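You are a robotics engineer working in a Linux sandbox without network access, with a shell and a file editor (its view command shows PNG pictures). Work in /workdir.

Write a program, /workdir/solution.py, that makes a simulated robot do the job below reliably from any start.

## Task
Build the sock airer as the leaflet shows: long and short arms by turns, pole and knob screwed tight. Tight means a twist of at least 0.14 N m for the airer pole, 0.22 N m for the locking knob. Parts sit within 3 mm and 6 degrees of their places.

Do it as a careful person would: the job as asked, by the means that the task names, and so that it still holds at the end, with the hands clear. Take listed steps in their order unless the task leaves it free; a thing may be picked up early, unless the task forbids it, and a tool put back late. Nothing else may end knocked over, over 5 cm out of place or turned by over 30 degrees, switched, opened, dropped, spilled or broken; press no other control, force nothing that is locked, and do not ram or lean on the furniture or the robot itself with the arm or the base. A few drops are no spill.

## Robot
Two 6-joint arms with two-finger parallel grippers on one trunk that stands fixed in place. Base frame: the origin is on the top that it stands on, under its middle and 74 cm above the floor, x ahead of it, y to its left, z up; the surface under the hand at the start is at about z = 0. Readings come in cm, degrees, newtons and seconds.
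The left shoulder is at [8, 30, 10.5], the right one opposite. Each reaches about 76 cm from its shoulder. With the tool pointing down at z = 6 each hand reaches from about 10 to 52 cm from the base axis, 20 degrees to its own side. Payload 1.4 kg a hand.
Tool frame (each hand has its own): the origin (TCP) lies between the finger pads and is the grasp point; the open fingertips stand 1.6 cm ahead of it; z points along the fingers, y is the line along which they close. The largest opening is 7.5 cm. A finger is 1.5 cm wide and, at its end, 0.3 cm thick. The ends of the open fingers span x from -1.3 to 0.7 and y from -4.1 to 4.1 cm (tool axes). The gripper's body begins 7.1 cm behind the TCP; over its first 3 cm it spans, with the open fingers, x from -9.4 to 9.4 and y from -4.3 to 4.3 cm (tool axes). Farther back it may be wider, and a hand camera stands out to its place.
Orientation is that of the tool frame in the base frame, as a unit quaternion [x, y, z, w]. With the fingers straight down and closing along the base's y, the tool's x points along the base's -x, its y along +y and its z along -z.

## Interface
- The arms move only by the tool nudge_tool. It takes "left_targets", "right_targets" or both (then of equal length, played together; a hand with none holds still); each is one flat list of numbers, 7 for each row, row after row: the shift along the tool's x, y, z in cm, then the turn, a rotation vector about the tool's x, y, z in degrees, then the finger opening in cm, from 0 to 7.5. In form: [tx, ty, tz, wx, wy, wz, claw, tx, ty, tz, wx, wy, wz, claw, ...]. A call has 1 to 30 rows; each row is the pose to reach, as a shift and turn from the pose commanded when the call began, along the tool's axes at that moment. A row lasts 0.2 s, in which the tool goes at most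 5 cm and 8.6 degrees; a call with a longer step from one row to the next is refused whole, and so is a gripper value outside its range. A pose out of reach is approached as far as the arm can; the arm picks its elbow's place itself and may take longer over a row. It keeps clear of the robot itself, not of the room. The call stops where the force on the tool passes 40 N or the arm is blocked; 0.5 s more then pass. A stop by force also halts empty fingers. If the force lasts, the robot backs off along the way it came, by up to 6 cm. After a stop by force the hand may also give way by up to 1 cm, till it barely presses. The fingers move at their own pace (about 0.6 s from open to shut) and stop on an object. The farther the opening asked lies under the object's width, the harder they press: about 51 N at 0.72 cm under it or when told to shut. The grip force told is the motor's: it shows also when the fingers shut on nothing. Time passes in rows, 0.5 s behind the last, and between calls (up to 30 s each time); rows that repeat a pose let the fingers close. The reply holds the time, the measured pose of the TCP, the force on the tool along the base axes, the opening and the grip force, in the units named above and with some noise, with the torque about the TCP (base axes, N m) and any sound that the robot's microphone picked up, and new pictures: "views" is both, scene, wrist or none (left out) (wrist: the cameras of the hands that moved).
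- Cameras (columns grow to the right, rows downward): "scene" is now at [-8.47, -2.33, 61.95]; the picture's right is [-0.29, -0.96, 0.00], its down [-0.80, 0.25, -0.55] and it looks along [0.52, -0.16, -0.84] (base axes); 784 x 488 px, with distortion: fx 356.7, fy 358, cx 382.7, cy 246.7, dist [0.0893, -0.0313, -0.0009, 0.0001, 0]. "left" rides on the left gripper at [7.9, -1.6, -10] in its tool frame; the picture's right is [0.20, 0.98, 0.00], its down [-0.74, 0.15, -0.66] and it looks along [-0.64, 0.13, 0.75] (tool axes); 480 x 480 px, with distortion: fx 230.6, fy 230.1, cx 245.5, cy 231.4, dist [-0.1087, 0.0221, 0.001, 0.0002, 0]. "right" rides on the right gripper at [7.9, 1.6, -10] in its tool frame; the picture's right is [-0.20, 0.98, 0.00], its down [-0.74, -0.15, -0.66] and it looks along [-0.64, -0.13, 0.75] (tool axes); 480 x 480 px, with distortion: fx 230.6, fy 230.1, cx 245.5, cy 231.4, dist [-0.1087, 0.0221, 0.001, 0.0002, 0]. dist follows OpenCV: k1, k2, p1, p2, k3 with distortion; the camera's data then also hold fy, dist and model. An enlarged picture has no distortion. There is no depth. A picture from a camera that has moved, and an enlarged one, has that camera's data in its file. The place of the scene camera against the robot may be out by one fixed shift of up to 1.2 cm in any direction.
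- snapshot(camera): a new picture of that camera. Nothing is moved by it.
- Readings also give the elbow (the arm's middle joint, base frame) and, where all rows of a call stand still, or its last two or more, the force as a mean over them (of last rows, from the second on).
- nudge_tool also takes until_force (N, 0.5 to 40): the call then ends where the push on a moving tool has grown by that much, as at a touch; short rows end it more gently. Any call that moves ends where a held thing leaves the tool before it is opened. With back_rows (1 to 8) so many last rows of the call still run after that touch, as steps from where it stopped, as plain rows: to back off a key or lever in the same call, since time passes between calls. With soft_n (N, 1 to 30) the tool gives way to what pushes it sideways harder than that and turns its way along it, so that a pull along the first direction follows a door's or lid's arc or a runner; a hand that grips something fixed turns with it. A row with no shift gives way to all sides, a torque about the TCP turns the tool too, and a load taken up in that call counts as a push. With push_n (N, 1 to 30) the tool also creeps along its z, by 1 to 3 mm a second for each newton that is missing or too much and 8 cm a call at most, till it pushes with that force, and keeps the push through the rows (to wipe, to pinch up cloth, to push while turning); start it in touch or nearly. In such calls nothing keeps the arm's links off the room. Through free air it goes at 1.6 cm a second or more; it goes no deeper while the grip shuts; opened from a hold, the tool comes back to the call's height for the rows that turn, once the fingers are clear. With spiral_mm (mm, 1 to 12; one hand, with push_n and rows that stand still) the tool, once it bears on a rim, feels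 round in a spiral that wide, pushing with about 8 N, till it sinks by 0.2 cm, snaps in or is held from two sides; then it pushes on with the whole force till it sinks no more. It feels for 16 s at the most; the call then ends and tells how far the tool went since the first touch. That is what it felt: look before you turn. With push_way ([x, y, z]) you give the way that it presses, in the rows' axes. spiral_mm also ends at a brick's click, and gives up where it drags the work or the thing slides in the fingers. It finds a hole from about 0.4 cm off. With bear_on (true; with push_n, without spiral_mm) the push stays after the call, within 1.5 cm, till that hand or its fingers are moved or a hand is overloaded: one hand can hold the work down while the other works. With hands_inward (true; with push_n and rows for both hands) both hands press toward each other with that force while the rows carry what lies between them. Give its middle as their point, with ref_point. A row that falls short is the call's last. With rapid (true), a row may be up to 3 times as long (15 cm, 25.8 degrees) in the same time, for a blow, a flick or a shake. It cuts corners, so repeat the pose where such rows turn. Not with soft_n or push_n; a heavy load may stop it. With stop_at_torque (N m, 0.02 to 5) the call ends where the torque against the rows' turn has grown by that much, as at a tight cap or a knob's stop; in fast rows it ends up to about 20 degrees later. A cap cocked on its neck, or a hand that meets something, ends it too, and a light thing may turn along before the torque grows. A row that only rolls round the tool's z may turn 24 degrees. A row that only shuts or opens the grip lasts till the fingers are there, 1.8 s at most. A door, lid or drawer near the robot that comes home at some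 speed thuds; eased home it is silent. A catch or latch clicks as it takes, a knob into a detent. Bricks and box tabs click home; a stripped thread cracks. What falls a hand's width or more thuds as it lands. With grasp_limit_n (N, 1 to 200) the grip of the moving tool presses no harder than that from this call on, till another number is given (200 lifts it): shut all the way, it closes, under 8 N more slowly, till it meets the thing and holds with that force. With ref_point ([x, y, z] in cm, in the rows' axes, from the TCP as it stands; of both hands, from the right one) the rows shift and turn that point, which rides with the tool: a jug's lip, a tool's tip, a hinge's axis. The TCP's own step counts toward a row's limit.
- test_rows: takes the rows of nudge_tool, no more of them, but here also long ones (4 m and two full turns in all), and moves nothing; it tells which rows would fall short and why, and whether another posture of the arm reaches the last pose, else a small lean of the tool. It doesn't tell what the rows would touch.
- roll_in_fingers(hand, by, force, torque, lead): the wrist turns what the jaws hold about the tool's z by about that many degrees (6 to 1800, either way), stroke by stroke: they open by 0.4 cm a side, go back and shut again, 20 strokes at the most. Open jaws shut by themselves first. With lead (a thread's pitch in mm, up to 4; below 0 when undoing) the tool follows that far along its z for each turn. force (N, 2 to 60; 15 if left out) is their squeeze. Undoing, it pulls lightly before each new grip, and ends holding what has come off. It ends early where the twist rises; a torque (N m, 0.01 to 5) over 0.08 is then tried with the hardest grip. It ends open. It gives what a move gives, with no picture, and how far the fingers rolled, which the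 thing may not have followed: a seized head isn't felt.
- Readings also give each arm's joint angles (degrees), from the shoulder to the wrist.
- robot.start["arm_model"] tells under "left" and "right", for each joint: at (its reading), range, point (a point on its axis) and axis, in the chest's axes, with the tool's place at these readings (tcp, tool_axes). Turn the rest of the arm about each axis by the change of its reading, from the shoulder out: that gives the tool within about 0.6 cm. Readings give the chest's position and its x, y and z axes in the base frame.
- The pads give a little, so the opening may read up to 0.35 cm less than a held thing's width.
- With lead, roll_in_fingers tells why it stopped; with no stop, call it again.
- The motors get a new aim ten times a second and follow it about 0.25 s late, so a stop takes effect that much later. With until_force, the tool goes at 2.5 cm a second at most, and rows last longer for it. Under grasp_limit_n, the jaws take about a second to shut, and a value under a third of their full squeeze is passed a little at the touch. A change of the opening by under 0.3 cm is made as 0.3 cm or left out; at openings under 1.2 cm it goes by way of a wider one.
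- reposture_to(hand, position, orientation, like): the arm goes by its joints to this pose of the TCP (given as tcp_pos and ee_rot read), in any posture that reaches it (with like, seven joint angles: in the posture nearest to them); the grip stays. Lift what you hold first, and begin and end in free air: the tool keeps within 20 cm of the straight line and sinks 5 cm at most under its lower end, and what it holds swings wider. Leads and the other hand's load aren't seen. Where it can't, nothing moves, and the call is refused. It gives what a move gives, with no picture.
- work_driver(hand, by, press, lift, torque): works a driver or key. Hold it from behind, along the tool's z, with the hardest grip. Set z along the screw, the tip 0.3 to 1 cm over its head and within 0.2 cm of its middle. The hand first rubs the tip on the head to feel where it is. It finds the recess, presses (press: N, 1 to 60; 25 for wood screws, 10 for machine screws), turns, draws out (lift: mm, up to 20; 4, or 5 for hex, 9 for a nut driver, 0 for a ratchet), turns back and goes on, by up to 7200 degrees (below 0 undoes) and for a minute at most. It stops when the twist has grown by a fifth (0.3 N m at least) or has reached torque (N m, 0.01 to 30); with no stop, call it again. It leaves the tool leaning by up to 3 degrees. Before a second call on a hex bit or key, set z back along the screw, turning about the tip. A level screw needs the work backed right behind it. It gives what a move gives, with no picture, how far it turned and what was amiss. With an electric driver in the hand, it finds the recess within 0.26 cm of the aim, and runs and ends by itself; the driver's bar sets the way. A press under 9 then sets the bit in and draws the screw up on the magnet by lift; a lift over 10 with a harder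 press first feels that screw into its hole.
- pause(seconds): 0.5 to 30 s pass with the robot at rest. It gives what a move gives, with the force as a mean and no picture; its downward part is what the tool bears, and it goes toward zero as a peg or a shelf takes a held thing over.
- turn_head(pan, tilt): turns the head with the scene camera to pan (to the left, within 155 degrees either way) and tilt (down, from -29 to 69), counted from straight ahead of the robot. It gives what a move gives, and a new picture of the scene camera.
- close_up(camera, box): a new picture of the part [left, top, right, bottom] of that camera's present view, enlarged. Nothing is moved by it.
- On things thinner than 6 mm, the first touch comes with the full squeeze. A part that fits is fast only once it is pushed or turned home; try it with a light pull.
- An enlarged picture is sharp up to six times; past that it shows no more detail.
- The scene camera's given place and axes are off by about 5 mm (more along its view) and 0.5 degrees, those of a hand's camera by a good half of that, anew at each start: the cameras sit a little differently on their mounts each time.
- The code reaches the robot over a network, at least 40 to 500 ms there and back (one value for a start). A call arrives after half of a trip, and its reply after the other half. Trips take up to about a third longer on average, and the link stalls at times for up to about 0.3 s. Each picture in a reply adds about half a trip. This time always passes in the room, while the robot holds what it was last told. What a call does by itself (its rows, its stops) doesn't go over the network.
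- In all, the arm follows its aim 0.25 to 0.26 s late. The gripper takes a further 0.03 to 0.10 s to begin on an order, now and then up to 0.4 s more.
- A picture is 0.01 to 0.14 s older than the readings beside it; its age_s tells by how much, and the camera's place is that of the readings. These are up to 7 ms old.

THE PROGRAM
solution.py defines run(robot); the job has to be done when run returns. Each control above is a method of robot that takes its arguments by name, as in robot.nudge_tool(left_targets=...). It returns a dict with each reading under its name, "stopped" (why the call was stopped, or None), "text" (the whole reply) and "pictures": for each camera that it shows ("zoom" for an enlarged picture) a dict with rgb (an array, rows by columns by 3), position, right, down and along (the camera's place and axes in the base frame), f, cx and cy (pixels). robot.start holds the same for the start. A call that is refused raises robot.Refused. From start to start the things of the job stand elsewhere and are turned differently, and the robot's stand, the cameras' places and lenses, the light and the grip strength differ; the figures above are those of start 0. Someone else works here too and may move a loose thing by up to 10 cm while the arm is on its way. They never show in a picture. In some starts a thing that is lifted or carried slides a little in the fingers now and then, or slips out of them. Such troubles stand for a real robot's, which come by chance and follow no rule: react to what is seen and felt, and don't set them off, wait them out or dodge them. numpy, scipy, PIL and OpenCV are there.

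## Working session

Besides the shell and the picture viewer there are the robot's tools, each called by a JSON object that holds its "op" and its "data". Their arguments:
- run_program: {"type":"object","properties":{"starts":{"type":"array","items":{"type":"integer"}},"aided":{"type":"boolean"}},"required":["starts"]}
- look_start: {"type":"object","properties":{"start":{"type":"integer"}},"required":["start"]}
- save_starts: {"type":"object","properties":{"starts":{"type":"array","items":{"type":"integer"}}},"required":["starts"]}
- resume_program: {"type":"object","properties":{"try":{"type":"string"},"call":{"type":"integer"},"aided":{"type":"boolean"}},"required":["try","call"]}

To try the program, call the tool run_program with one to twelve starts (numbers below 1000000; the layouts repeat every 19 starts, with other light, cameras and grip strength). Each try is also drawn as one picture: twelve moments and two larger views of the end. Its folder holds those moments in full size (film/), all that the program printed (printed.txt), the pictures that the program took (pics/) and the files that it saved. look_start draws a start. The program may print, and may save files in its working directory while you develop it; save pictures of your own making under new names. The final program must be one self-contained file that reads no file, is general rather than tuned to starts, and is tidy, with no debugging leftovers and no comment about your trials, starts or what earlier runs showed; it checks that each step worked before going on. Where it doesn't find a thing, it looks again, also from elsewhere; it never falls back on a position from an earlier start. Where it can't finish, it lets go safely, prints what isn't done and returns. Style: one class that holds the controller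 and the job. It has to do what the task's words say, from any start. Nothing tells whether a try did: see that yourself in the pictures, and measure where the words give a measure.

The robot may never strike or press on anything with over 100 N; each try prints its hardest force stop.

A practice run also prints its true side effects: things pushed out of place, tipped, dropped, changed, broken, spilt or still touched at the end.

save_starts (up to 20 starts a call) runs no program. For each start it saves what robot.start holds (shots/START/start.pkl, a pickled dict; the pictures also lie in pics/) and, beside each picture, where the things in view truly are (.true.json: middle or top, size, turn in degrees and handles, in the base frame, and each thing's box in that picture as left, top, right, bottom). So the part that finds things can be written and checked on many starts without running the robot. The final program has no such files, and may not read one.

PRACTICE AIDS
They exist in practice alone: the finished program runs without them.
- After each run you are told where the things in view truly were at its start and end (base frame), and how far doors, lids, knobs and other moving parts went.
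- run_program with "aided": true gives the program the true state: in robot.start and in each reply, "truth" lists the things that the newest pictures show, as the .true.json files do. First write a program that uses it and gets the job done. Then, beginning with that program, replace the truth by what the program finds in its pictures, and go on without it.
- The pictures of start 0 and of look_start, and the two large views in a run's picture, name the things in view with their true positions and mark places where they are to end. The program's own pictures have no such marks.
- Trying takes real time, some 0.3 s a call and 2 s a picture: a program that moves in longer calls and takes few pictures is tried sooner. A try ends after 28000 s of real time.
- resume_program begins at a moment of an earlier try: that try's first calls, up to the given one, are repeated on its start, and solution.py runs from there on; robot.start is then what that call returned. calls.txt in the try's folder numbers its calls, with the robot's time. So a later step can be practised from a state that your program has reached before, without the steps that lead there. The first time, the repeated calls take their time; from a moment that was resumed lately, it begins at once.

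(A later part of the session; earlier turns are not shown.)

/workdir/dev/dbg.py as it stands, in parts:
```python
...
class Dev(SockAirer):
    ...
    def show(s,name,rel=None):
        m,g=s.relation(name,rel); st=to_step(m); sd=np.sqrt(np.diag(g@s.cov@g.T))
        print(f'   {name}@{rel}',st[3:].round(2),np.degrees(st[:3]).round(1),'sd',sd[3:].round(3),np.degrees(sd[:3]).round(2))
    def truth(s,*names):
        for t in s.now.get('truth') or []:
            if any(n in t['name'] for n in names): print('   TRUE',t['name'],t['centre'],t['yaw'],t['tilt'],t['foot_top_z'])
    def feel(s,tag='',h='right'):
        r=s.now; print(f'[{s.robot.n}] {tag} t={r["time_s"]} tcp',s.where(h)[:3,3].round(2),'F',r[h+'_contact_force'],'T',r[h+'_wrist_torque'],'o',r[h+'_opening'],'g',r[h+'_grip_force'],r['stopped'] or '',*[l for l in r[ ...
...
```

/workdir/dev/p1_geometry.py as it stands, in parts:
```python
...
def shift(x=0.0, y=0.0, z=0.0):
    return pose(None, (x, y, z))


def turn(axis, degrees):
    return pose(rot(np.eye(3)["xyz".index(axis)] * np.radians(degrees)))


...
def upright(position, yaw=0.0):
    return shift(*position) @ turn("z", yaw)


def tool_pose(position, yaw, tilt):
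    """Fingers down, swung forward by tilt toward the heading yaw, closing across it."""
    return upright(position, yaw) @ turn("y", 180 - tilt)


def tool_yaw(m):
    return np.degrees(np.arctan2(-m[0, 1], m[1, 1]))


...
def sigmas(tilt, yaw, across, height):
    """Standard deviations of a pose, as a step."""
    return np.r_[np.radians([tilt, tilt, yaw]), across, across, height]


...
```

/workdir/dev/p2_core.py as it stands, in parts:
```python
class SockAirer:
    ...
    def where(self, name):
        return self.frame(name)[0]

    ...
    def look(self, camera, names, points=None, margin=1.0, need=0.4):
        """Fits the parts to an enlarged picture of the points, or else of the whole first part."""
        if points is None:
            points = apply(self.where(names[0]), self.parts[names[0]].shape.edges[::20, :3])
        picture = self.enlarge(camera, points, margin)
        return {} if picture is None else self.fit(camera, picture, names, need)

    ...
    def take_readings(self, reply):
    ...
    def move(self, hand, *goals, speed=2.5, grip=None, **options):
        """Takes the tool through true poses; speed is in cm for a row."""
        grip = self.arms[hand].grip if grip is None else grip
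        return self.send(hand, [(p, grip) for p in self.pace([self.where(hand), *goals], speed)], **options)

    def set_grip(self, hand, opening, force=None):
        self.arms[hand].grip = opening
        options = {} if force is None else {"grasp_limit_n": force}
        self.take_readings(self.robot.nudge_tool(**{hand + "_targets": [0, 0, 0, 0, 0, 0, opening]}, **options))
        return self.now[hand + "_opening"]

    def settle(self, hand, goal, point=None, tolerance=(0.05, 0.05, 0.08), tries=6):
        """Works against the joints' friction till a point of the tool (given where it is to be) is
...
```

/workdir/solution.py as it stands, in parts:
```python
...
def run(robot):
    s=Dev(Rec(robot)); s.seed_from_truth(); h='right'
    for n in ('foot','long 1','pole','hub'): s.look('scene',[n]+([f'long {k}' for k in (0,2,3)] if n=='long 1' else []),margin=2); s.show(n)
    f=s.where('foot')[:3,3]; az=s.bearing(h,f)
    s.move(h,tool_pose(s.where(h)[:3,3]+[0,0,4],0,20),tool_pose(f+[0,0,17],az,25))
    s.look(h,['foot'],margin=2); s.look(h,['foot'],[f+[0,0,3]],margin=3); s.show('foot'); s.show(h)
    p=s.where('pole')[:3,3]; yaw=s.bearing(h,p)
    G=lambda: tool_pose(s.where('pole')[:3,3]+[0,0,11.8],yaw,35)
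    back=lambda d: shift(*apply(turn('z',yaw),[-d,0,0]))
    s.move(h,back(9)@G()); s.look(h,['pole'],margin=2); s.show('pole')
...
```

```bash
cd /workdir; ls runs runs/007_start2; cat runs/007_start2/printed.txt; cat runs/007_start2/calls.txt | cut -c1-200; cat dev/p3_job.py; ls start0/pics
```

```text
runs:
002_start2
003_start2
004_start2
005_start2
006_start2
007_start2

runs/007_start2:
calls.txt
film
film.png
img
log.pkl
ov
pics
printed.txt
solution.py
[1] fit scene x5.0 foot:0.95 sur 1.1
   foot@None [ 32.76 -18.14  -0.  ] [-0. -0.  0.] sd [0.666 0.654 0.01 ] [0.05 0.05 0.  ]
[2] fit scene x4.6 long 1:0.98 long 0:0.95 long 2:0.98 long 3:0.81 sur 1.9
   long 1@None [22.19 13.12  4.2 ] [ 0.1 -0.1  0.2] sd [0.312 0.306 0.02 ] [0.2  0.16 0.32]
[3] fit scene x5.3 pole:0.92 sur 0.9
   pole@None [ 47.72 -55.39   1.  ] [-0.  0.  0.] sd [0.421 0.326 0.01 ] [0.04 0.05 0.  ]
[4] fit scene x6.1 hub:0.93 sur 1.4
   hub@None [44.27 13.89  0.  ] [  0.    0.  -16.6] sd [0.297 0.294 0.01 ] [0.05 0.05 0.32]
[6] fit right x1.7 foot:0.94 sur 1.4
[7] fit right x5.0 foot:0.74 sur 1.6
   foot@None [ 33.23 -17.95  -0.  ] [-0. -0.  0.] sd [0.288 0.274 0.01 ] [0.05 0.05 0.  ]
   right@None [ 32.88 -17.41  17.23] [-31.8 150.2  11.1] sd [0.307 0.31  0.223] [0.55 0.31 0.94]
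[9] fit right x2.0 pole:0.95 sur 1.8
   pole@None [ 47.93 -55.3    1.  ] [-0.  0. -0.] sd [0.371 0.295 0.01 ] [0.04 0.05 0.  ]
[11] fit right x1.6 pole:0.89 sur 1.4
   pole@None [ 47.94 -55.3    1.  ] [-0.  0. -0.] sd [0.371 0.295 0.01 ] [0.04 0.05 0.  ]
[13] fit right x1.3 pole:0.98 sur 1.8
   pole@None [ 47.94 -55.3    1.  ] [-0.  0. -0.] sd [0.371 0.295 0.01 ] [0.04 0.05 0.  ]
[14] at t=17.5 tcp [ 47.95 -55.34  12.73] F [-5.2, 3.0, -1.9] T [-0.01, -0.04, -0.03] o 7.51 g 0.1 
[15] shut t=20.6 tcp [ 47.86 -55.38  12.64] F [0.8, 0.9, -0.5] T [-0.02, -0.03, 0.0] o 2.41 g 34.1 
   pole@right [6.59 0.15 9.59] [ -39.7 -140.7   12.7] sd [0.25 0.25 0.2 ] [2. 2. 0.]
[16] lift t=22.7 tcp [ 47.9  -55.32  17.53] F [-7.2, 4.6, -6.0] T [-0.03, -0.03, 0.01] o 2.41 g 33.5 
[17] fit right x1.3 pole:0.99 sur 0.4
   pole@right [6.59 0.09 9.56] [ -39.7 -141.2   12.9] sd [0.149 0.15  0.125] [0.32 0.34 0.  ]
[18] fit right x5.0 pole:1.00 sur 2.1
   pole@right [6.59 0.1  9.57] [ -39.8 -141.4   12.9] sd [0.149 0.15  0.125] [0.31 0.32 0.  ]
[20] fit right x4.5 foot:0.85 pole:0.84 sur 3.5
   pole@foot [-0.31 -0.22  5.17] [ -0.9   1.5 105.1] sd [0.016 0.014 0.036] [0.18 0.19 0.57]
True
[26]  t=35.6 tcp [ 33.24 -18.07  16.44] F [3.6, 0.0, 1.3] T [-0.06, 0.02, -0.01] o 2.41 g 33.2 
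   pole@foot [ 0.01 -0.01  4.79] [  0.3   0.1 105.5] sd [0.04  0.04  0.046] [0.2  0.21 0.57]
[27] fit right x4.4 foot:0.87 pole:0.77 sur 2.4
   pole@foot [ 0.01 -0.02  4.77] [  0.3   0.2 105.4] sd [0.014 0.012 0.03 ] [0.15 0.18 0.53]
True
[27]  t=35.6 tcp [ 33.24 -18.07  16.42] F [3.6, 0.0, 1.3] T [-0.06, 0.02, -0.01] o 2.41 g 33.2 
   pole@foot [ 0.01 -0.02  4.77] [  0.3   0.2 105.4] sd [0.014 0.012 0.03 ] [0.15 0.18 0.53]
[28] fit right x4.4 foot:0.87 pole:0.75 sur 1.2
   pole@foot [ 0.02 -0.02  4.77] [  0.3   0.4 105.4] sd [0.012 0.01  0.025] [0.14 0.17 0.5 ]
[29] down t=37.6 tcp [ 33.26 -18.07  16.29] F [2.2, 0.2, 1.1] T [-0.07, 0.03, 0.0] o 2.41 g 33.0 
   pole@foot [ 0.02 -0.02  4.64] [  0.3   0.4 105.5] sd [0.018 0.017 0.028] [0.15 0.17 0.5 ]
[30] down t=38.5 tcp [ 33.2  -18.1   16.05] F [4.7, 0.1, 2.3] T [-0.02, 0.03, 0.0] o 2.41 g 33.4 
   pole@foot [-0.05 -0.06  4.4 ] [  0.3   0.5 105.5] sd [0.025 0.025 0.031] [0.15 0.18 0.5 ]
[31] down t=39.4 tcp [ 33.24 -18.05  15.84] F [3.5, 0.5, 2.0] T [-0.07, 0.06, -0.04] o 2.41 g 32.9 
   pole@foot [0.01 0.04 4.2 ] [  0.4   0.2 105.6] sd [0.031 0.032 0.035] [0.16 0.18 0.5 ]
[32] down t=40.4 tcp [ 33.22 -18.09  15.74] F [-1.0, 0.6, 0.0] T [0.0, 0.06, -0.04] o 2.41 g 32.9 
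   pole@foot [-0.   -0.    4.09] [  0.3   0.2 105.7] sd [0.035 0.036 0.037] [0.16 0.19 0.5 ]
[33] down t=41.4 tcp [ 33.13 -17.96  15.6 ] F [-2.2, -0.4, -2.7] T [0.04, -0.06, 0.06] o 2.41 g 32.9 
   pole@foot [-0.09  0.13  3.95] [  0.3   0.2 105.7] sd [0.039 0.04  0.04 ] [0.17 0.19 0.5 ]
[34] fit right x4.3 foot:0.94 pole:0.95 sur 2.8
   pole@foot [0.02 0.04 4.12] [ -0.   -0.  105.6] sd [0.026 0.021 0.044] [0.4  0.5  0.47]
   TRUE airer pole [33.0, -18.0, 13.5] 16.0 0 [4.1, 23.0]
   TRUE airer foot [33.0, -18.0, 2.3] -90.0 0 [0.0, 4.6]
   TRUE airer pole [33.0, -18.0, 13.6] 16.0 0 [4.1, 23.0]
   TRUE airer foot [33.0, -18.0, 2.3] -90.0 0 [0.0, 4.6]
1 0.2 s close_up
2 0.8 s close_up
3 1.6 s close_up
4 2.1 s close_up
5 7.0 s nudge_tool
6 7.2 s close_up
7 7.7 s close_up
8 11.9 s nudge_tool
9 12.1 s close_up
10 13.8 s nudge_tool
11 14.1 s close_up
12 16.1 s nudge_tool
13 16.3 s close_up
14 17.5 s nudge_tool
15 20.6 s nudge_tool
16 22.7 s nudge_tool
17 23.0 s close_up
18 23.4 s close_up
19 29.5 s nudge_tool
20 29.7 s close_up
21 30.9 s nudge_tool
22 31.9 s nudge_tool
23 32.8 s nudge_tool
24 33.7 s nudge_tool
25 34.7 s nudge_tool
26 35.6 s nudge_tool
27 35.9 s close_up
28 36.4 s close_up
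29 37.6 s nudge_tool
30 38.5 s nudge_tool
31 39.4 s nudge_tool
32 40.4 s nudge_tool
33 41.4 s nudge_tool
34 41.7 s close_up
35 42.2 s snapshot

000_left.json
000_left.png
000_right.json
000_right.png
000_scene.json
000_scene.png
```

View /workdir/start0/pics/000_scene.png

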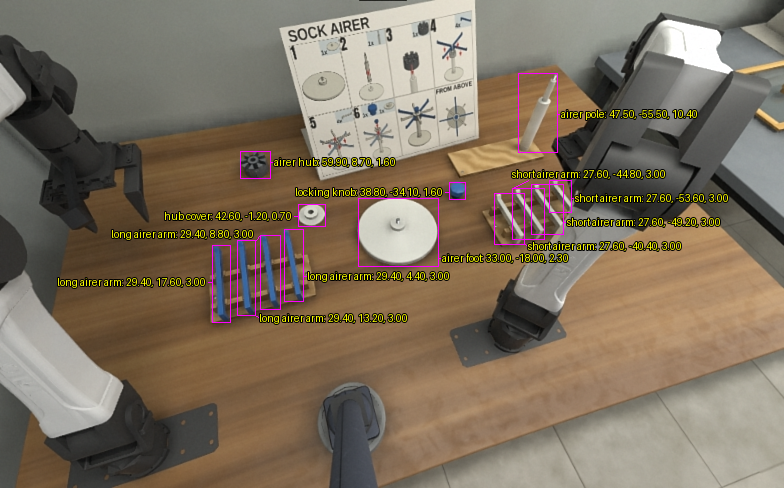

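```bash
cd /workdir; cp solution.py dev/s007.py; cat >> solution.py <<'EOF'

    # ---- screwing experiment
    def about(axis,deg,dz=0): return shift(*axis)@shift(z=dz)@turn('z',deg)@shift(*-axis)
    def arc(m,axis,deg,dz=0):
        n=int(abs(deg)//5)+1
        return [about(axis,deg*k/n,dz*k/n)@m for k in range(1,n+1)]
    def tr():
        s.now=s.robot.snapshot(camera='scene') | {k:v for k,v in s.now.items() if k not in('truth','pictures')}; s.truth('pole','foot')
    for k in range(8):
        f=s.where('foot')[:3,3]
        s.move(h,*arc(s.where(h),f,-100,-.03)); s.feel('stroke'); print(s.now['text'] if k==0 else '')
        tr()
        s.set_grip(h,3.4); s.feel('open')
        s.move(h,*arc(s.where(h),f,100)); s.feel('back')
        tr()
        s.set_grip(h,0,40); s.feel('shut')
EOF
sed -i 's/s=Dev(Rec(robot));/s=Dev(Rec(robot,7,35));/' solution.py; tail -22 solution.py
```

```text
    s.look(h,['foot','pole'],[f+[0,0,3],f+[0,0,6]],margin=2.2); s.show('pole','foot')
    for k in range(5):
        s.move(h,shift(z=-.15)@s.where(h)); s.feel('down'); s.show('pole','foot')
    s.loosen('pole',sigmas(1,0,.1,.1))
    s.look(h,['foot','pole'],[f+[0,0,3],f+[0,0,6]],margin=2.2); s.show('pole','foot'); s.truth('pole','foot')
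    s.now=s.robot.snapshot(camera='scene'); s.truth('pole','foot')

    # ---- screwing experiment
    def about(axis,deg,dz=0): return shift(*axis)@shift(z=dz)@turn('z',deg)@shift(*-axis)
    def arc(m,axis,deg,dz=0):
        n=int(abs(deg)//5)+1
        return [about(axis,deg*k/n,dz*k/n)@m for k in range(1,n+1)]
    def tr():
        s.now=s.robot.snapshot(camera='scene') | {k:v for k,v in s.now.items() if k not in('truth','pictures')}; s.truth('pole','foot')
    for k in range(8):
        f=s.where('foot')[:3,3]
        s.move(h,*arc(s.where(h),f,-100,-.03)); s.feel('stroke'); print(s.now['text'] if k==0 else '')
        tr()
        s.set_grip(h,3.4); s.feel('open')
        s.move(h,*arc(s.where(h),f,100)); s.feel('back')
        tr()
        s.set_grip(h,0,40); s.feel('shut')
```

{"op": "resume_program", "data": {"try": "runs/007_start2", "call": 35, "aided": true}}

```text
start 2: the program ran to its end; ended at 136 s after 48 calls; force stops 0; side effects: airer pole is still touched; picture: runs/008_start2/film.png
truly, at the start (base frame, cm): airer hub middle [44.3, 13.8, 1.6], turned -62.0 degrees; long airer arm middle [29.4, 17.6, 3.0], turned 0.0 degrees; long airer arm middle [29.4, 13.2, 3.0], turned 0.0 degrees; long airer arm middle [29.4, 8.8, 3.0], turned 0.0 degrees; long airer arm middle [29.4, 4.4, 3.0], turned 0.0 degrees; short airer arm middle [27.6, -40.4, 3.0], turned 0.0 degrees; short airer arm middle [27.6, -44.8, 3.0], turned 0.0 degrees; short airer arm middle [27.6, -49.2, 3.0], turned 0.0 degrees; short airer arm middle [27.6, -53.6, 3.0], turned 0.0 degrees; hub cover middle [39.7, 27.4, 0.7], turned -124.0 degrees; airer pole middle [47.5, -55.5, 10.4], turned -90.0 degrees; locking knob middle [50.9, -43.9, 2.6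], turned 172.0 degrees; airer foot middle [33.0, -18.0, 2.3], turned -90.0 degrees
truly, at the end (base frame, cm): airer hub middle [44.3, 13.8, 1.6], turned -62.0 degrees; long airer arm middle [29.4, 17.6, 3.0], turned 0.0 degrees; long airer arm middle [29.4, 13.2, 3.0], turned 0.0 degrees; long airer arm middle [29.4, 8.8, 3.0], turned 0.0 degrees; long airer arm middle [29.4, 4.4, 3.0], turned 0.0 degrees; short airer arm middle [27.6, -40.4, 3.0], turned 0.0 degrees; short airer arm middle [27.6, -44.8, 3.0], turned 0.0 degrees; short airer arm middle [27.6, -49.2, 3.0], turned 0.0 degrees; short airer arm middle [27.6, -53.6, 3.0], turned 0.0 degrees; hub cover middle [39.7, 27.4, 0.7], turned -124.0 degrees; airer pole middle [32.9, -18.0, 13.1], turned -58.0 degrees; locking knob middle [50.9, -43.9, 2.6], turned 172.0 degrees; airer foot middle [32.9, -18.0, 2.3], turned -90.0 degrees; leaflet middle [62.3, -13.0, 13.3], turned -89.0 degrees
0, 1.1] T [0.0, 0.28, 0.07] o 2.38 g 37.8 

   TRUE airer pole [32.9, -18.0, 13.2] -121.0 0 [3.7, 22.6]
   TRUE airer foot [32.9, -18.0, 2.3] -90.0 0 [0.0, 4.6]
[62] open t=96.2 tcp [ 33.43 -18.15  15.5 ] F [-2.6, -2.3, -2.3] T [-0.03, 0.11, 0.08] o 3.39 g 0.1 
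[63] back t=100.1 tcp [ 33.72 -17.67  15.63] F [-2.3, 0.1, -1.0] T [-0.04, -0.05, -0.05] o 3.39 g 0.0 
   TRUE airer pole [32.9, -18.0, 13.2] -121.0 0 [3.8, 22.6]
   TRUE airer foot [32.9, -18.0, 2.3] -90.0 0 [0.0, 4.6]
[65] shut t=101.8 tcp [ 33.34 -17.61  15.55] F [-0.4, -0.7, -0.6] T [0.05, 0.17, 0.0] o 2.38 g 37.4 
[66] stroke t=105.8 tcp [ 33.45 -18.11  15.45] F [-3.9, -3.6, -1.1] T [0.17, -0.22, 0.09] o 2.38 g 37.1 

   TRUE airer pole [32.9, -18.0, 13.1] 140.0 0 [3.7, 22.6]
   TRUE airer foot [32.9, -18.0, 2.3] -90.0 0 [0.0, 4.6]
[68] open t=107.3 tcp [ 33.65 -18.13  15.55] F [-1.2, -3.0, -1.4] T [0.01, 0.12, 0.05] o 3.39 g 0.1 
[69] back t=111.2 tcp [ 33.7  -17.42  15.61] F [-4.2, 0.4, -2.9] T [-0.05, -0.03, -0.1] o 3.39 g 0.0 
   TRUE airer pole [32.9, -18.0, 13.1] 140.0 0 [3.7, 22.6]
   TRUE airer foot [32.9, -18.0, 2.3] -90.0 0 [0.0, 4.6]
[71] shut t=112.8 tcp [ 33.38 -17.35  15.56] F [3.1, 0.8, 1.4] T [0.04, 0.17, 0.02] o 2.38 g 37.1 
[72] stroke t=116.7 tcp [ 33.64 -18.19  15.46] F [-2.9, -3.4, -0.1] T [0.19, 0.1, 0.1] o 2.38 g 37.2 

   TRUE airer pole [32.9, -18.0, 13.1] 41.0 0 [3.7, 22.5]
   TRUE airer foot [32.9, -18.0, 2.3] -90.0 0 [0.0, 4.6]
[74] open t=118.1 tcp [ 33.85 -18.22  15.41] F [-2.8, -2.7, -0.8] T [0.02, 0.08, 0.02] o 3.36 g 0.2 
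[75] back t=122.2 tcp [ 33.67 -17.29  15.56] F [-2.3, 0.5, -2.4] T [-0.06, -0.02, -0.06] o 3.36 g 0.2 
   TRUE airer pole [32.9, -18.0, 13.1] 41.0 0 [3.7, 22.5]
   TRUE airer foot [32.9, -18.0, 2.3] -90.0 0 [0.0, 4.6]
[77] shut t=124.0 tcp [ 33.44 -17.21  15.56] F [0.1, 0.6, 0.8] T [0.01, -0.04, 0.02] o 2.32 g 37.3 
[78] stroke t=127.9 tcp [ 33.79 -18.31  15.46] F [-4.2, -2.8, -0.7] T [0.09, -0.15, 0.1] o 2.32 g 37.0 

   TRUE airer pole [32.9, -18.0, 13.1] -59.0 0 [3.6, 22.5]
   TRUE airer foot [32.9, -18.0, 2.3] -90.0 0 [0.0, 4.6]
[80] open t=129.4 tcp [ 33.82 -18.36  15.48] F [-1.5, -2.5, -2.5] T [-0.01, 0.08, 0.08] o 3.42 g 0.1 
[81] back t=133.4 tcp [ 33.93 -17.21  15.54] F [-3.0, 0.3, -2.8] T [0.02, -0.06, -0.05] o 3.42 g 0.0 
   TRUE airer pole [32.9, -18.0, 13.1] -59.0 0 [3.6, 22.5]
   TRUE airer foot [32.9, -18.0, 2.3] -90.0 0 [0.0, 4.6]
[83] shut t=135.7 tcp [ 33.48 -17.13  15.5 ] F [1.5, 1.4, 0.9] T [-0.08, 0.12, 0.0] o 2.32 g 33.8
```

```bash
cd /workdir; sed -n '/^\[34\]/,$p' runs/008_start2/printed.txt | cut -c1-250
```

```text
[34] fit right x4.3 foot:0.94 pole:0.95 sur 2.8
   pole@foot [0.02 0.04 4.12] [ -0.   -0.  105.6] sd [0.026 0.021 0.044] [0.4  0.5  0.47]
   TRUE airer pole [33.0, -18.0, 13.5] 16.0 0 [4.1, 23.0]
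   TRUE airer foot [33.0, -18.0, 2.3] -90.0 0 [0.0, 4.6]
   TRUE airer pole [33.0, -18.0, 13.6] 16.0 0 [4.1, 23.0]
   TRUE airer foot [33.0, -18.0, 2.3] -90.0 0 [0.0, 4.6]
[36] stroke t=48.7 tcp [ 32.94 -17.84  15.41] F [-1.1, -4.5, -5.6] T [0.25, 0.13, 0.08] o 2.41 g 33.2 
time_s: 48.7
left_tcp_pos: [39.89, 29.73, 11.95]
left_ee_rot: [-0.002, 1.0, -0.003, 0.003]
left_contact_force: [-0.8, 0.0, -0.5]
left_wrist_torque: [-0.03, 0.0, -0.01]
left_opening: 7.51
left_grip_force: 0.0
left_joint angles: [0.2, 24.6, 0.0, 75.8, 79.3, 89.7, 0.5]
left_elbow: [19.0, 29.89, 34.52]
right_tcp_pos: [33.2, -18.48, 15.49]
right_ee_rot: [0.196, 0.937, -0.095, 0.273]
right_contact_force: [-1.1, -4.5, -5.6]
right_wrist_torque: [0.25, 0.13, 0.08]
right_opening: 2.41
right_grip_force: 33.2
right_joint angles: [33.2, -4.3, 0.0, 103.5, 64.9, 119.9, 52.7]
right_elbow: [6.0, -29.99, 36.81]
right joints allow a turn about the tool's z of: [60.0, -180.0]
chest position: [0.0, 0.0, 10.5]
chest axes: [[1.0, 0.0, 0.0], [0.0, 1.0, 0.0], [0.0, 0.0, 1.0]]
head pan, tilt: [-7.8, 46.3]
   TRUE airer pole [32.9, -18.0, 13.3] -84.0 0 [3.9, 22.7]
   TRUE airer foot [32.9, -18.0, 2.3] -90.0 0 [0.0, 4.6]
[38] open t=50.4 tcp [ 33.2  -17.8   15.65] F [-0.8, -1.6, -0.4] T [0.02, 0.07, 0.08] o 3.39 g 0.2 
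[39] back t=54.3 tcp [ 33.29 -18.04  15.75] F [-4.0, 0.1, -3.7] T [-0.01, -0.06, -0.08] o 3.39 g 0.0 
   TRUE airer pole [32.9, -18.0, 13.3] -84.0 0 [3.9, 22.7]
   TRUE airer foot [32.9, -18.0, 2.3] -90.0 0 [0.0, 4.6]
[41] shut t=56.5 tcp [ 33.2  -18.03  15.69] F [-5.1, -1.2, 0.3] T [0.06, -0.28, -0.05] o 2.38 g 33.3 
[42] stroke t=60.5 tcp [ 32.98 -17.91  15.62] F [-2.6, -3.5, -0.3] T [0.1, 0.09, 0.07] o 2.38 g 33.4 

   TRUE airer pole [32.9, -18.0, 13.3] 177.0 0 [3.9, 22.7]
   TRUE airer foot [32.9, -18.0, 2.3] -90.0 0 [0.0, 4.6]
[44] open t=62.0 tcp [ 33.05 -17.79  15.65] F [-1.6, -0.7, -2.1] T [0.01, 0.08, 0.03] o 3.39 g 0.1 
[45] back t=66.0 tcp [ 33.27 -18.13  15.75] F [0.2, 0.0, 0.9] T [-0.01, -0.01, -0.02] o 3.39 g 0.1 
   TRUE airer pole [32.9, -18.0, 13.3] 177.0 0 [3.9, 22.7]
   TRUE airer foot [32.9, -18.0, 2.3] -90.0 0 [0.0, 4.6]
[47] shut t=67.7 tcp [ 33.07 -18.05  15.71] F [3.5, 0.8, 2.4] T [-0.11, 0.31, 0.05] o 2.41 g 37.8 
[48] stroke t=71.7 tcp [ 32.92 -17.89  15.61] F [-3.5, -2.3, 0.3] T [0.21, -0.14, 0.02] o 2.41 g 37.7 

   TRUE airer pole [32.9, -18.0, 13.2] 77.0 0 [3.8, 22.7]
   TRUE airer foot [32.9, -18.0, 2.3] -90.0 0 [0.0, 4.6]
[50] open t=73.2 tcp [ 33.04 -17.91  15.6 ] F [-2.3, -2.0, -2.3] T [-0.03, 0.1, -0.01] o 3.39 g 0.1 
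[51] back t=77.1 tcp [ 33.58 -18.1   15.67] F [-4.4, 1.4, -1.5] T [0.01, -0.04, -0.01] o 3.39 g 0.1 
   TRUE airer pole [32.9, -18.0, 13.2] 77.0 0 [3.8, 22.7]
   TRUE airer foot [32.9, -18.0, 2.3] -90.0 0 [0.0, 4.6]
[53] shut t=79.4 tcp [ 33.21 -18.02  15.65] F [2.5, 1.0, 3.8] T [-0.1, 0.06, 0.07] o 2.41 g 33.8 
[54] stroke t=83.4 tcp [ 33.05 -17.95  15.55] F [-3.1, -2.1, 0.5] T [0.11, 0.1, 0.01] o 2.41 g 34.2 

   TRUE airer pole [32.9, -18.0, 13.2] -22.0 0 [3.8, 22.6]
   TRUE airer foot [32.9, -18.0, 2.3] -90.0 0 [0.0, 4.6]
[56] open t=85.0 tcp [ 33.23 -17.99  15.61] F [-2.6, -2.2, -0.3] T [-0.02, 0.13, 0.09] o 3.39 g 0.0 
[57] back t=88.9 tcp [ 33.69 -17.95  15.65] F [-4.9, 0.8, -3.3] T [-0.01, -0.07, -0.04] o 3.39 g 0.3 
   TRUE airer pole [32.9, -18.0, 13.2] -22.0 0 [3.8, 22.6]
   TRUE airer foot [32.9, -18.0, 2.3] -90.0 0 [0.0, 4.6]
[59] shut t=90.7 tcp [ 33.28 -17.8   15.62] F [-4.6, -1.1, -0.7] T [0.12, -0.21, 0.01] o 2.38 g 37.6 
[60] stroke t=94.6 tcp [ 33.24 -18.08  15.53] F [-1.8, -1.0, 1.1] T [0.0, 0.28, 0.07] o 2.38 g 37.8 

   TRUE airer pole [32.9, -18.0, 13.2] -121.0 0 [3.7, 22.6]
   TRUE airer foot [32.9, -18.0, 2.3] -90.0 0 [0.0, 4.6]
[62] open t=96.2 tcp [ 33.43 -18.15  15.5 ] F [-2.6, -2.3, -2.3] T [-0.03, 0.11, 0.08] o 3.39 g 0.1 
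[63] back t=100.1 tcp [ 33.72 -17.67  15.63] F [-2.3, 0.1, -1.0] T [-0.04, -0.05, -0.05] o 3.39 g 0.0 
   TRUE airer pole [32.9, -18.0, 13.2] -121.0 0 [3.8, 22.6]
   TRUE airer foot [32.9, -18.0, 2.3] -90.0 0 [0.0, 4.6]
[65] shut t=101.8 tcp [ 33.34 -17.61  15.55] F [-0.4, -0.7, -0.6] T [0.05, 0.17, 0.0] o 2.38 g 37.4 
[66] stroke t=105.8 tcp [ 33.45 -18.11  15.45] F [-3.9, -3.6, -1.1] T [0.17, -0.22, 0.09] o 2.38 g 37.1 

   TRUE airer pole [32.9, -18.0, 13.1] 140.0 0 [3.7, 22.6]
   TRUE airer foot [32.9, -18.0, 2.3] -90.0 0 [0.0, 4.6]
[68] open t=107.3 tcp [ 33.65 -18.13  15.55] F [-1.2, -3.0, -1.4] T [0.01, 0.12, 0.05] o 3.39 g 0.1 
[69] back t=111.2 tcp [ 33.7  -17.42  15.61] F [-4.2, 0.4, -2.9] T [-0.05, -0.03, -0.1] o 3.39 g 0.0 
   TRUE airer pole [32.9, -18.0, 13.1] 140.0 0 [3.7, 22.6]
   TRUE airer foot [32.9, -18.0, 2.3] -90.0 0 [0.0, 4.6]
[71] shut t=112.8 tcp [ 33.38 -17.35  15.56] F [3.1, 0.8, 1.4] T [0.04, 0.17, 0.02] o 2.38 g 37.1 
[72] stroke t=116.7 tcp [ 33.64 -18.19  15.46] F [-2.9, -3.4, -0.1] T [0.19, 0.1, 0.1] o 2.38 g 37.2 

   TRUE airer pole [32.9, -18.0, 13.1] 41.0 0 [3.7, 22.5]
   TRUE airer foot [32.9, -18.0, 2.3] -90.0 0 [0.0, 4.6]
[74] open t=118.1 tcp [ 33.85 -18.22  15.41] F [-2.8, -2.7, -0.8] T [0.02, 0.08, 0.02] o 3.36 g 0.2 
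[75] back t=122.2 tcp [ 33.67 -17.29  15.56] F [-2.3, 0.5, -2.4] T [-0.06, -0.02, -0.06] o 3.36 g 0.2 
   TRUE airer pole [32.9, -18.0, 13.1] 41.0 0 [3.7, 22.5]
   TRUE airer foot [32.9, -18.0, 2.3] -90.0 0 [0.0, 4.6]
[77] shut t=124.0 tcp [ 33.44 -17.21  15.56] F [0.1, 0.6, 0.8] T [0.01, -0.04, 0.02] o 2.32 g 37.3 
[78] stroke t=127.9 tcp [ 33.79 -18.31  15.46] F [-4.2, -2.8, -0.7] T [0.09, -0.15, 0.1] o 2.32 g 37.0 

   TRUE airer pole [32.9, -18.0, 13.1] -59.0 0 [3.6, 22.5]
   TRUE airer foot [32.9, -18.0, 2.3] -90.0 0 [0.0, 4.6]
[80] open t=129.4 tcp [ 33.82 -18.36  15.48] F [-1.5, -2.5, -2.5] T [-0.01, 0.08, 0.08] o 3.42 g 0.1 
[81] back t=133.4 tcp [ 33.93 -17.21  15.54] F [-3.0, 0.3, -2.8] T [0.02, -0.06, -0.05] o 3.42 g 0.0 
   TRUE airer pole [32.9, -18.0, 13.1] -59.0 0 [3.6, 22.5]
   TRUE airer foot [32.9, -18.0, 2.3] -90.0 0 [0.0, 4.6]
[83] shut t=135.7 tcp [ 33.48 -17.13  15.5 ] F [1.5, 1.4, 0.9] T [-0.08, 0.12, 0.0] o 2.32 g 33.8 
```

```bash
cd /workdir; sed -i 's/Rec(robot,7,35)/Rec(robot,8,83)/' solution.py; cat >> solution.py <<'EOF'
    s.set_grip(h,3.6)
    s.put('pole','foot',upright([0,0,3.6]),sigmas(.1,0,.01,.1))
    z=15.5
    for k in range(14):
        f=s.where('foot')[:3,3]
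        G=tool_pose(f+[0,0,z],az+50,35)
        if k==0:
            s.move(h,G); s.look(h,['foot','pole'],[f+[0,0,3],f+[0,0,6]],margin=2.2); s.show('pole','foot'); s.show('foot'); s.settle(h,G)
        else: s.move(h,*arc(s.where(h),f,100)[:-1],G)
        s.feel('back')
        s.set_grip(h,0,40); s.feel('shut')
        stop=s.move(h,*arc(s.where(h),f,-100,-.03),stop_at_torque=.2); s.feel('stroke'); print(tool_yaw(s.where(h))-az)
        tr()
        if stop: break
        s.set_grip(h,3.6); z-=.035
    s.take_readings(s.robot.pause(seconds=1)); print(s.now['text'])
EOF
```

```text
(no output)
```

{"op": "resume_program", "data": {"try": "runs/008_start2", "call": 48, "aided": true}}

```text
start 2: the program ran to its end; ended at 210 s after 64 calls; force stops 0; side effects: airer pole is still touched; picture: runs/009_start2/film.png
truly, at the start (base frame, cm): airer hub middle [44.3, 13.8, 1.6], turned -62.0 degrees; long airer arm middle [29.4, 17.6, 3.0], turned 0.0 degrees; long airer arm middle [29.4, 13.2, 3.0], turned 0.0 degrees; long airer arm middle [29.4, 8.8, 3.0], turned 0.0 degrees; long airer arm middle [29.4, 4.4, 3.0], turned 0.0 degrees; short airer arm middle [27.6, -40.4, 3.0], turned 0.0 degrees; short airer arm middle [27.6, -44.8, 3.0], turned 0.0 degrees; short airer arm middle [27.6, -49.2, 3.0], turned 0.0 degrees; short airer arm middle [27.6, -53.6, 3.0], turned 0.0 degrees; hub cover middle [39.7, 27.4, 0.7], turned -124.0 degrees; airer pole middle [47.5, -55.5, 10.4], turned -90.0 degrees; locking knob middle [50.9, -43.9, 2.6], turned 172.0 degrees; airer foot middle [33.0, -18.0, 2.3], turned -90.0 degrees
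truly, at the end (base frame, cm): airer hub middle [44.3, 13.8, 1.6], turned -62.0 degrees; long airer arm middle [29.4, 17.6, 3.0], turned 0.0 degrees; long airer arm middle [29.4, 13.2, 3.0], turned 0.0 degrees; long airer arm middle [29.4, 8.8, 3.0], turned 0.0 degrees; long airer arm middle [29.4, 4.4, 3.0], turned 0.0 degrees; short airer arm middle [27.6, -40.4, 3.0], turned 0.0 degrees; short airer arm middle [27.6, -44.8, 3.0], turned 0.0 degrees; short airer arm middle [27.6, -49.2, 3.0], turned 0.0 degrees; short airer arm middle [27.6, -53.6, 3.0], turned 0.0 degrees; hub cover middle [39.7, 27.4, 0.7], turned -124.0 degrees; airer pole middle [32.9, -18.0, 12.8], turned -7.0 degrees; locking knob middle [50.9, -43.9, 2.6], turned 172.0 degrees; airer foot middle [32.9, -18.0, 2.3], turned -90.0 degrees; leaflet middle [62.3, -13.0, 13.3], turned -89.0 degrees
1 g 36.3 
-49.66105646326482
   TRUE airer pole [32.9, -18.0, 12.9] -97.0 0 [3.5, 22.4]
   TRUE airer foot [32.9, -18.0, 2.3] -90.0 0 [0.0, 4.6]
[133] back t=181.0 tcp [ 33.4  -17.87  15.28] F [1.0, 0.8, 0.7] T [-0.05, 0.04, -0.07] o 3.6 g 0.1 
[134] shut t=182.5 tcp [ 33.23 -17.78  15.28] F [2.3, -0.4, 1.7] T [-0.01, 0.16, 0.0] o 2.38 g 36.5 
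[135] stroke t=186.4 tcp [ 33.23 -18.07  15.18] F [-5.0, -2.5, 0.1] T [-0.03, -0.09, 0.04] o 2.38 g 37.0 
-49.44311709012627
   TRUE airer pole [32.9, -18.0, 12.9] 165.0 0 [3.5, 22.3]
   TRUE airer foot [32.9, -18.0, 2.3] -90.0 0 [0.0, 4.6]
[138] back t=191.9 tcp [ 33.56 -17.92  15.16] F [-2.4, 0.6, -1.0] T [-0.03, -0.01, -0.05] o 3.6 g 0.1 
[139] shut t=193.2 tcp [ 33.3  -17.86  15.16] F [-5.6, 0.4, 0.0] T [0.06, -0.27, -0.04] o 2.41 g 37.3 
[140] stroke t=197.3 tcp [ 33.18 -18.09  15.09] F [1.9, 2.2, 2.2] T [-0.18, 0.04, 0.12] o 2.41 g 36.8 
-49.329018820606
   TRUE airer pole [32.9, -18.0, 12.9] 66.0 0 [3.4, 22.3]
   TRUE airer foot [32.9, -18.0, 2.3] -90.0 0 [0.0, 4.6]
[143] back t=202.9 tcp [ 33.41 -17.99  15.08] F [-3.6, 1.0, -3.5] T [0.0, -0.02, -0.09] o 3.6 g 0.1 
[144] shut t=204.2 tcp [ 33.2  -17.92  15.09] F [-0.8, 1.0, 0.0] T [0.01, 0.21, 0.02] o 2.38 g 36.4 
[145] stroke t=207.7 tcp [ 33.16 -17.95  15.07] F [2.1, 0.8, 2.5] T [-0.07, 0.01, -0.19] o 2.38 g 36.8 stopped in row 12 (right hand): the torque grew by the amount asked; the commanded pose is now the measured one stopped in row 12 (right hand): the torque grew by the amount asked; the commanded pose is now the measured one
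-23.347998501702087
   TRUE airer pole [32.9, -18.0, 12.8] -7.0 0 [3.4, 22.3]
   TRUE airer foot [32.9, -18.0, 2.3] -90.0 0 [0.0, 4.6]
time_s: 209.9
left_tcp_pos: [39.89, 29.73, 11.95]
left_ee_rot: [-0.002, 1.0, -0.003, 0.003]
left_contact_force: [-0.1, 0.4, -0.3]
left_mean force: [-0.74, -0.28, -0.33]
left_wrist_torque: [0.02, -0.02, -0.01]
left_opening: 7.51
left_grip_force: 0.1
left_joint angles: [0.2, 24.6, 0.0, 75.8, 79.3, 89.7, 0.5]
left_elbow: [19.0, 29.89, 34.52]
right_tcp_pos: [33.39, -18.59, 14.83]
right_ee_rot: [-0.013, 0.958, -0.024, 0.285]
right_contact_force: [1.1, 1.7, 1.9]
right_mean force: [1.75, 1.79, 1.78]
right_wrist_torque: [-0.03, -0.07, -0.15]
right_opening: 2.38
right_grip_force: 36.9
right_joint angles: [29.1, -12.3, 0.0, 113.0, 50.5, 107.4, 23.0]
right_elbow: [2.78, -31.79, 36.3]
chest position: [0.0, 0.0, 10.5]
chest axes: [[1.0, 0.0, 0.0], [0.0, 1.0, 0.0], [0.0, 0.0, 1.0]]
head pan, tilt: [-7.8, 46.3]
```

```bash
cd /workdir; tail -3 runs/008_start2/calls.txt; head -3 runs/008_start2/calls.txt; ls runs
```

```text
81 133.4 s nudge_tool
82 133.7 s snapshot
83 135.7 s nudge_tool
1 0.2 s close_up
2 0.8 s close_up
3 1.6 s close_up
002_start2
003_start2
004_start2
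005_start2
006_start2
007_start2
008_start2
009_start2
```

```bash
cd /workdir; sed -n '/^\[83\]/,$p' runs/009_start2/printed.txt | cut -c1-200 | head -90; wc -l runs/009_start2/calls.txt
```

```text
[83] shut t=135.7 tcp [ 33.48 -17.13  15.5 ] F [1.5, 1.4, 0.9] T [-0.08, 0.12, 0.0] o 2.32 g 33.8 
[86] fit right x4.2 foot:0.94 pole:0.92 sur 3.1
   pole@foot [-0.    0.01  3.83] [-0.  0.  0.] sd [0.006 0.009 0.018] [0.1  0.08 0.  ]
   foot@None [ 33.25 -17.93  -0.  ] [-0. -0.  0.] sd [0.278 0.27  0.01 ] [0.05 0.05 0.  ]
[88] back t=82.2 tcp [ 33.25 -17.9   15.54] F [0.6, 0.4, 1.1] T [-0.01, 0.01, -0.01] o 3.6 g 0.1 
[89] shut t=83.8 tcp [ 33.23 -17.93  15.53] F [-4.5, -0.4, -0.3] T [0.01, -0.29, -0.05] o 2.41 g 37.0 
[90] stroke t=87.7 tcp [ 33.08 -17.99  15.44] F [-3.9, -1.3, -0.3] T [-0.01, -0.08, 0.03] o 2.41 g 37.3 
-48.777237922626135
   TRUE airer pole [32.9, -18.0, 13.2] -22.0 0 [3.8, 22.6]
   TRUE airer foot [32.9, -18.0, 2.3] -90.0 0 [0.0, 4.6]
[93] back t=93.2 tcp [ 33.31 -18.06  15.44] F [-4.1, 1.1, -2.6] T [-0.05, -0.04, -0.04] o 3.6 g 0.1 
[94] shut t=94.5 tcp [ 33.14 -17.94  15.48] F [4.0, 0.4, 2.8] T [-0.18, 0.28, -0.01] o 2.38 g 37.0 
[95] stroke t=98.5 tcp [ 33.06 -17.93  15.41] F [-5.3, -4.9, -0.8] T [0.2, -0.29, 0.06] o 2.38 g 36.9 
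-50.17560436973613
   TRUE airer pole [32.9, -18.0, 13.2] -122.0 0 [3.7, 22.6]
   TRUE airer foot [32.9, -18.0, 2.3] -90.0 0 [0.0, 4.6]
[98] back t=104.2 tcp [ 33.54 -17.9   15.49] F [-3.8, -0.2, -3.5] T [0.0, -0.05, -0.03] o 3.6 g 0.1 
[99] shut t=105.5 tcp [ 33.22 -17.86  15.45] F [2.6, 0.5, 3.5] T [-0.01, 0.22, 0.04] o 2.41 g 37.6 
[100] stroke t=109.5 tcp [ 33.2  -18.02  15.35] F [-4.8, -3.6, -0.1] T [0.13, -0.19, 0.1] o 2.41 g 36.9 
-49.67141775238515
   TRUE airer pole [32.9, -18.0, 13.1] 139.0 0 [3.7, 22.6]
   TRUE airer foot [32.9, -18.0, 2.3] -90.0 0 [0.0, 4.6]
[103] back t=115.0 tcp [ 33.51 -17.93  15.31] F [0.4, 0.6, -1.3] T [0.0, -0.07, -0.07] o 3.6 g 0.1 
[104] shut t=116.3 tcp [ 33.24 -17.84  15.32] F [-2.8, 0.1, 0.9] T [0.05, 0.11, -0.03] o 2.38 g 36.3 
[105] stroke t=121.1 tcp [ 33.2  -17.98  15.25] F [-3.2, -3.3, -0.7] T [0.05, 0.13, 0.05] o 2.38 g 36.2 
-49.51752530050454
   TRUE airer pole [32.9, -18.0, 13.1] 39.0 0 [3.7, 22.5]
   TRUE airer foot [32.9, -18.0, 2.3] -90.0 0 [0.0, 4.6]
[108] back t=126.7 tcp [ 33.44 -18.01  15.43] F [-4.0, -0.1, -2.8] T [-0.05, -0.01, -0.02] o 3.6 g 0.1 
[109] shut t=128.0 tcp [ 33.16 -17.84  15.45] F [-3.1, -0.6, -0.1] T [0.11, 0.07, 0.04] o 2.41 g 37.3 
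[110] stroke t=132.0 tcp [ 33.13 -18.02  15.35] F [-4.4, -1.0, 5.6] T [0.17, 0.05, 0.09] o 2.41 g 37.7 
-49.06593735872312
   TRUE airer pole [32.9, -18.0, 13.1] -59.0 0 [3.6, 22.5]
   TRUE airer foot [32.9, -18.0, 2.3] -90.0 0 [0.0, 4.6]
[113] back t=137.5 tcp [ 33.51 -18.05  15.41] F [-4.8, 0.0, -3.3] T [-0.01, -0.02, -0.03] o 3.6 g 0.1 
[114] shut t=138.8 tcp [ 33.17 -17.94  15.38] F [3.1, -0.3, 0.5] T [0.09, 0.14, 0.01] o 2.41 g 35.6 
[115] stroke t=142.8 tcp [ 33.09 -17.93  15.28] F [-4.9, -3.9, -1.0] T [0.18, -0.23, 0.12] o 2.41 g 35.6 
-50.255442048876276
   TRUE airer pole [32.9, -18.0, 13.0] -159.0 0 [3.6, 22.5]
   TRUE airer foot [32.9, -18.0, 2.3] -90.0 0 [0.0, 4.6]
[118] back t=148.6 tcp [ 33.45 -17.86  15.32] F [-5.3, 0.5, -3.0] T [-0.05, -0.04, -0.02] o 3.6 g 0.0 
[119] shut t=149.9 tcp [ 33.25 -17.83  15.37] F [1.0, 0.9, 0.8] T [0.02, 0.1, -0.04] o 2.41 g 37.2 
[120] stroke t=153.9 tcp [ 33.21 -17.99  15.29] F [-4.9, -4.4, -0.4] T [0.19, -0.3, 0.08] o 2.41 g 37.1 
-49.310163302715395
   TRUE airer pole [32.9, -18.0, 13.0] 102.0 0 [3.6, 22.4]
   TRUE airer foot [32.9, -18.0, 2.3] -90.0 0 [0.0, 4.6]
[123] back t=159.2 tcp [ 33.48 -18.02  15.26] F [-4.7, 0.1, -2.8] T [0.0, -0.05, -0.01] o 3.6 g 0.1 
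[124] shut t=160.5 tcp [ 33.21 -17.94  15.25] F [0.6, 1.1, 1.5] T [-0.01, 0.08, 0.01] o 2.38 g 37.3 
[125] stroke t=164.5 tcp [ 33.11 -17.96  15.17] F [-3.0, -3.1, 1.3] T [0.1, 0.03, 0.03] o 2.38 g 37.1 
-49.41118890955508
   TRUE airer pole [32.9, -18.0, 13.0] 2.0 0 [3.5, 22.4]
   TRUE airer foot [32.9, -18.0, 2.3] -90.0 0 [0.0, 4.6]
[128] back t=170.0 tcp [ 33.56 -17.95  15.26] F [-4.6, 0.7, -1.7] T [0.01, -0.06, -0.07] o 3.6 g 0.1 
[129] shut t=171.4 tcp [ 33.27 -17.84  15.23] F [-5.5, -0.8, 0.2] T [0.15, -0.24, -0.04] o 2.41 g 36.3 
[130] stroke t=175.3 tcp [ 33.19 -18.05  15.16] F [-3.1, -3.0, 0.3] T [0.03, 0.08, 0.13] o 2.41 g 36.3 
-49.66105646326482
   TRUE airer pole [32.9, -18.0, 12.9] -97.0 0 [3.5, 22.4]
   TRUE airer foot [32.9, -18.0, 2.3] -90.0 0 [0.0, 4.6]
[133] back t=181.0 tcp [ 33.4  -17.87  15.28] F [1.0, 0.8, 0.7] T [-0.05, 0.04, -0.07] o 3.6 g 0.1 
[134] shut t=182.5 tcp [ 33.23 -17.78  15.28] F [2.3, -0.4, 1.7] T [-0.01, 0.16, 0.0] o 2.38 g 36.5 
[135] stroke t=186.4 tcp [ 33.23 -18.07  15.18] F [-5.0, -2.5, 0.1] T [-0.03, -0.09, 0.04] o 2.38 g 37.0 
-49.44311709012627
   TRUE airer pole [32.9, -18.0, 12.9] 165.0 0 [3.5, 22.3]
   TRUE airer foot [32.9, -18.0, 2.3] -90.0 0 [0.0, 4.6]
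[138] back t=191.9 tcp [ 33.56 -17.92  15.16] F [-2.4, 0.6, -1.0] T [-0.03, -0.01, -0.05] o 3.6 g 0.1 
[139] shut t=193.2 tcp [ 33.3  -17.86  15.16] F [-5.6, 0.4, 0.0] T [0.06, -0.27, -0.04] o 2.41 g 37.3 
[140] stroke t=197.3 tcp [ 33.18 -18.09  15.09] F [1.9, 2.2, 2.2] T [-0.18, 0.04, 0.12] o 2.41 g 36.8 
-49.329018820606
   TRUE airer pole [32.9, -18.0, 12.9] 66.0 0 [3.4, 22.3]
   TRUE airer foot [32.9, -18.0, 2.3] -90.0 0 [0.0, 4.6]
[143] back t=202.9 tcp [ 33.41 -17.99  15.08] F [-3.6, 1.0, -3.5] T [0.0, -0.02, -0.09] o 3.6 g 0.1 
[144] shut t=204.2 tcp [ 33.2  -17.92  15.09] F [-0.8, 1.0, 0.0] T [0.01, 0.21, 0.02] o 2.38 g 36.4 
[145] stroke t=207.7 tcp [ 33.16 -17.95  15.07] F [2.1, 0.8, 2.5] T [-0.07, 0.01, -0.19] o 2.38 g 36.8 stopped in row 12 (right hand): the torque grew by the amount asked; the commanded pose is now th
-23.347998501702087
   TRUE airer pole [32.9, -18.0, 12.8] -7.0 0 [3.4, 22.3]
   TRUE airer foot [32.9, -18.0, 2.3] -90.0 0 [0.0, 4.6]
time_s: 209.9
left_tcp_pos: [39.89, 29.73, 11.95]
left_ee_rot: [-0.002, 1.0, -0.003, 0.003]
left_contact_force: [-0.1, 0.4, -0.3]
left_mean force: [-0.74, -0.28, -0.33]
left_wrist_torque: [0.02, -0.02, -0.01]
left_opening: 7.51
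left_grip_force: 0.1
left_joint angles: [0.2, 24.6, 0.0, 75.8, 79.3, 89.7, 0.5]
left_elbow: [19.0, 29.89, 34.52]
right_tcp_pos: [33.39, -18.59, 14.83]
right_ee_rot: [-0.013, 0.958, -0.024, 0.285]
right_contact_force: [1.1, 1.7, 1.9]
right_mean force: [1.75, 1.79, 1.78]
112 runs/009_start2/calls.txt
```

```bash
cd /workdir; sed -i 's/Rec(robot,8,83)/Rec(robot,9,147)/' solution.py; cat >> solution.py <<'EOF'
    s.look(h,['foot','pole'],[f+[0,0,3],f+[0,0,4]],margin=1.5); s.show('pole','foot'); s.show('foot')
    s.set_grip(h,3.6); s.move(h,*arc(s.where(h),f,70)[:-1],G); s.settle(h,G); s.feel('back')
    s.set_grip(h,0,40); s.feel('shut')
    for k in range(16):
        s.move(h,*arc(s.where(h),f,-6)); s.feel('step'); print(tool_yaw(s.where(h))-az); tr()
    s.look(h,['foot','pole'],[f+[0,0,3],f+[0,0,4]],margin=1.5); s.show('pole','foot'); s.show('foot')
EOF
```

```text
(no output)
```

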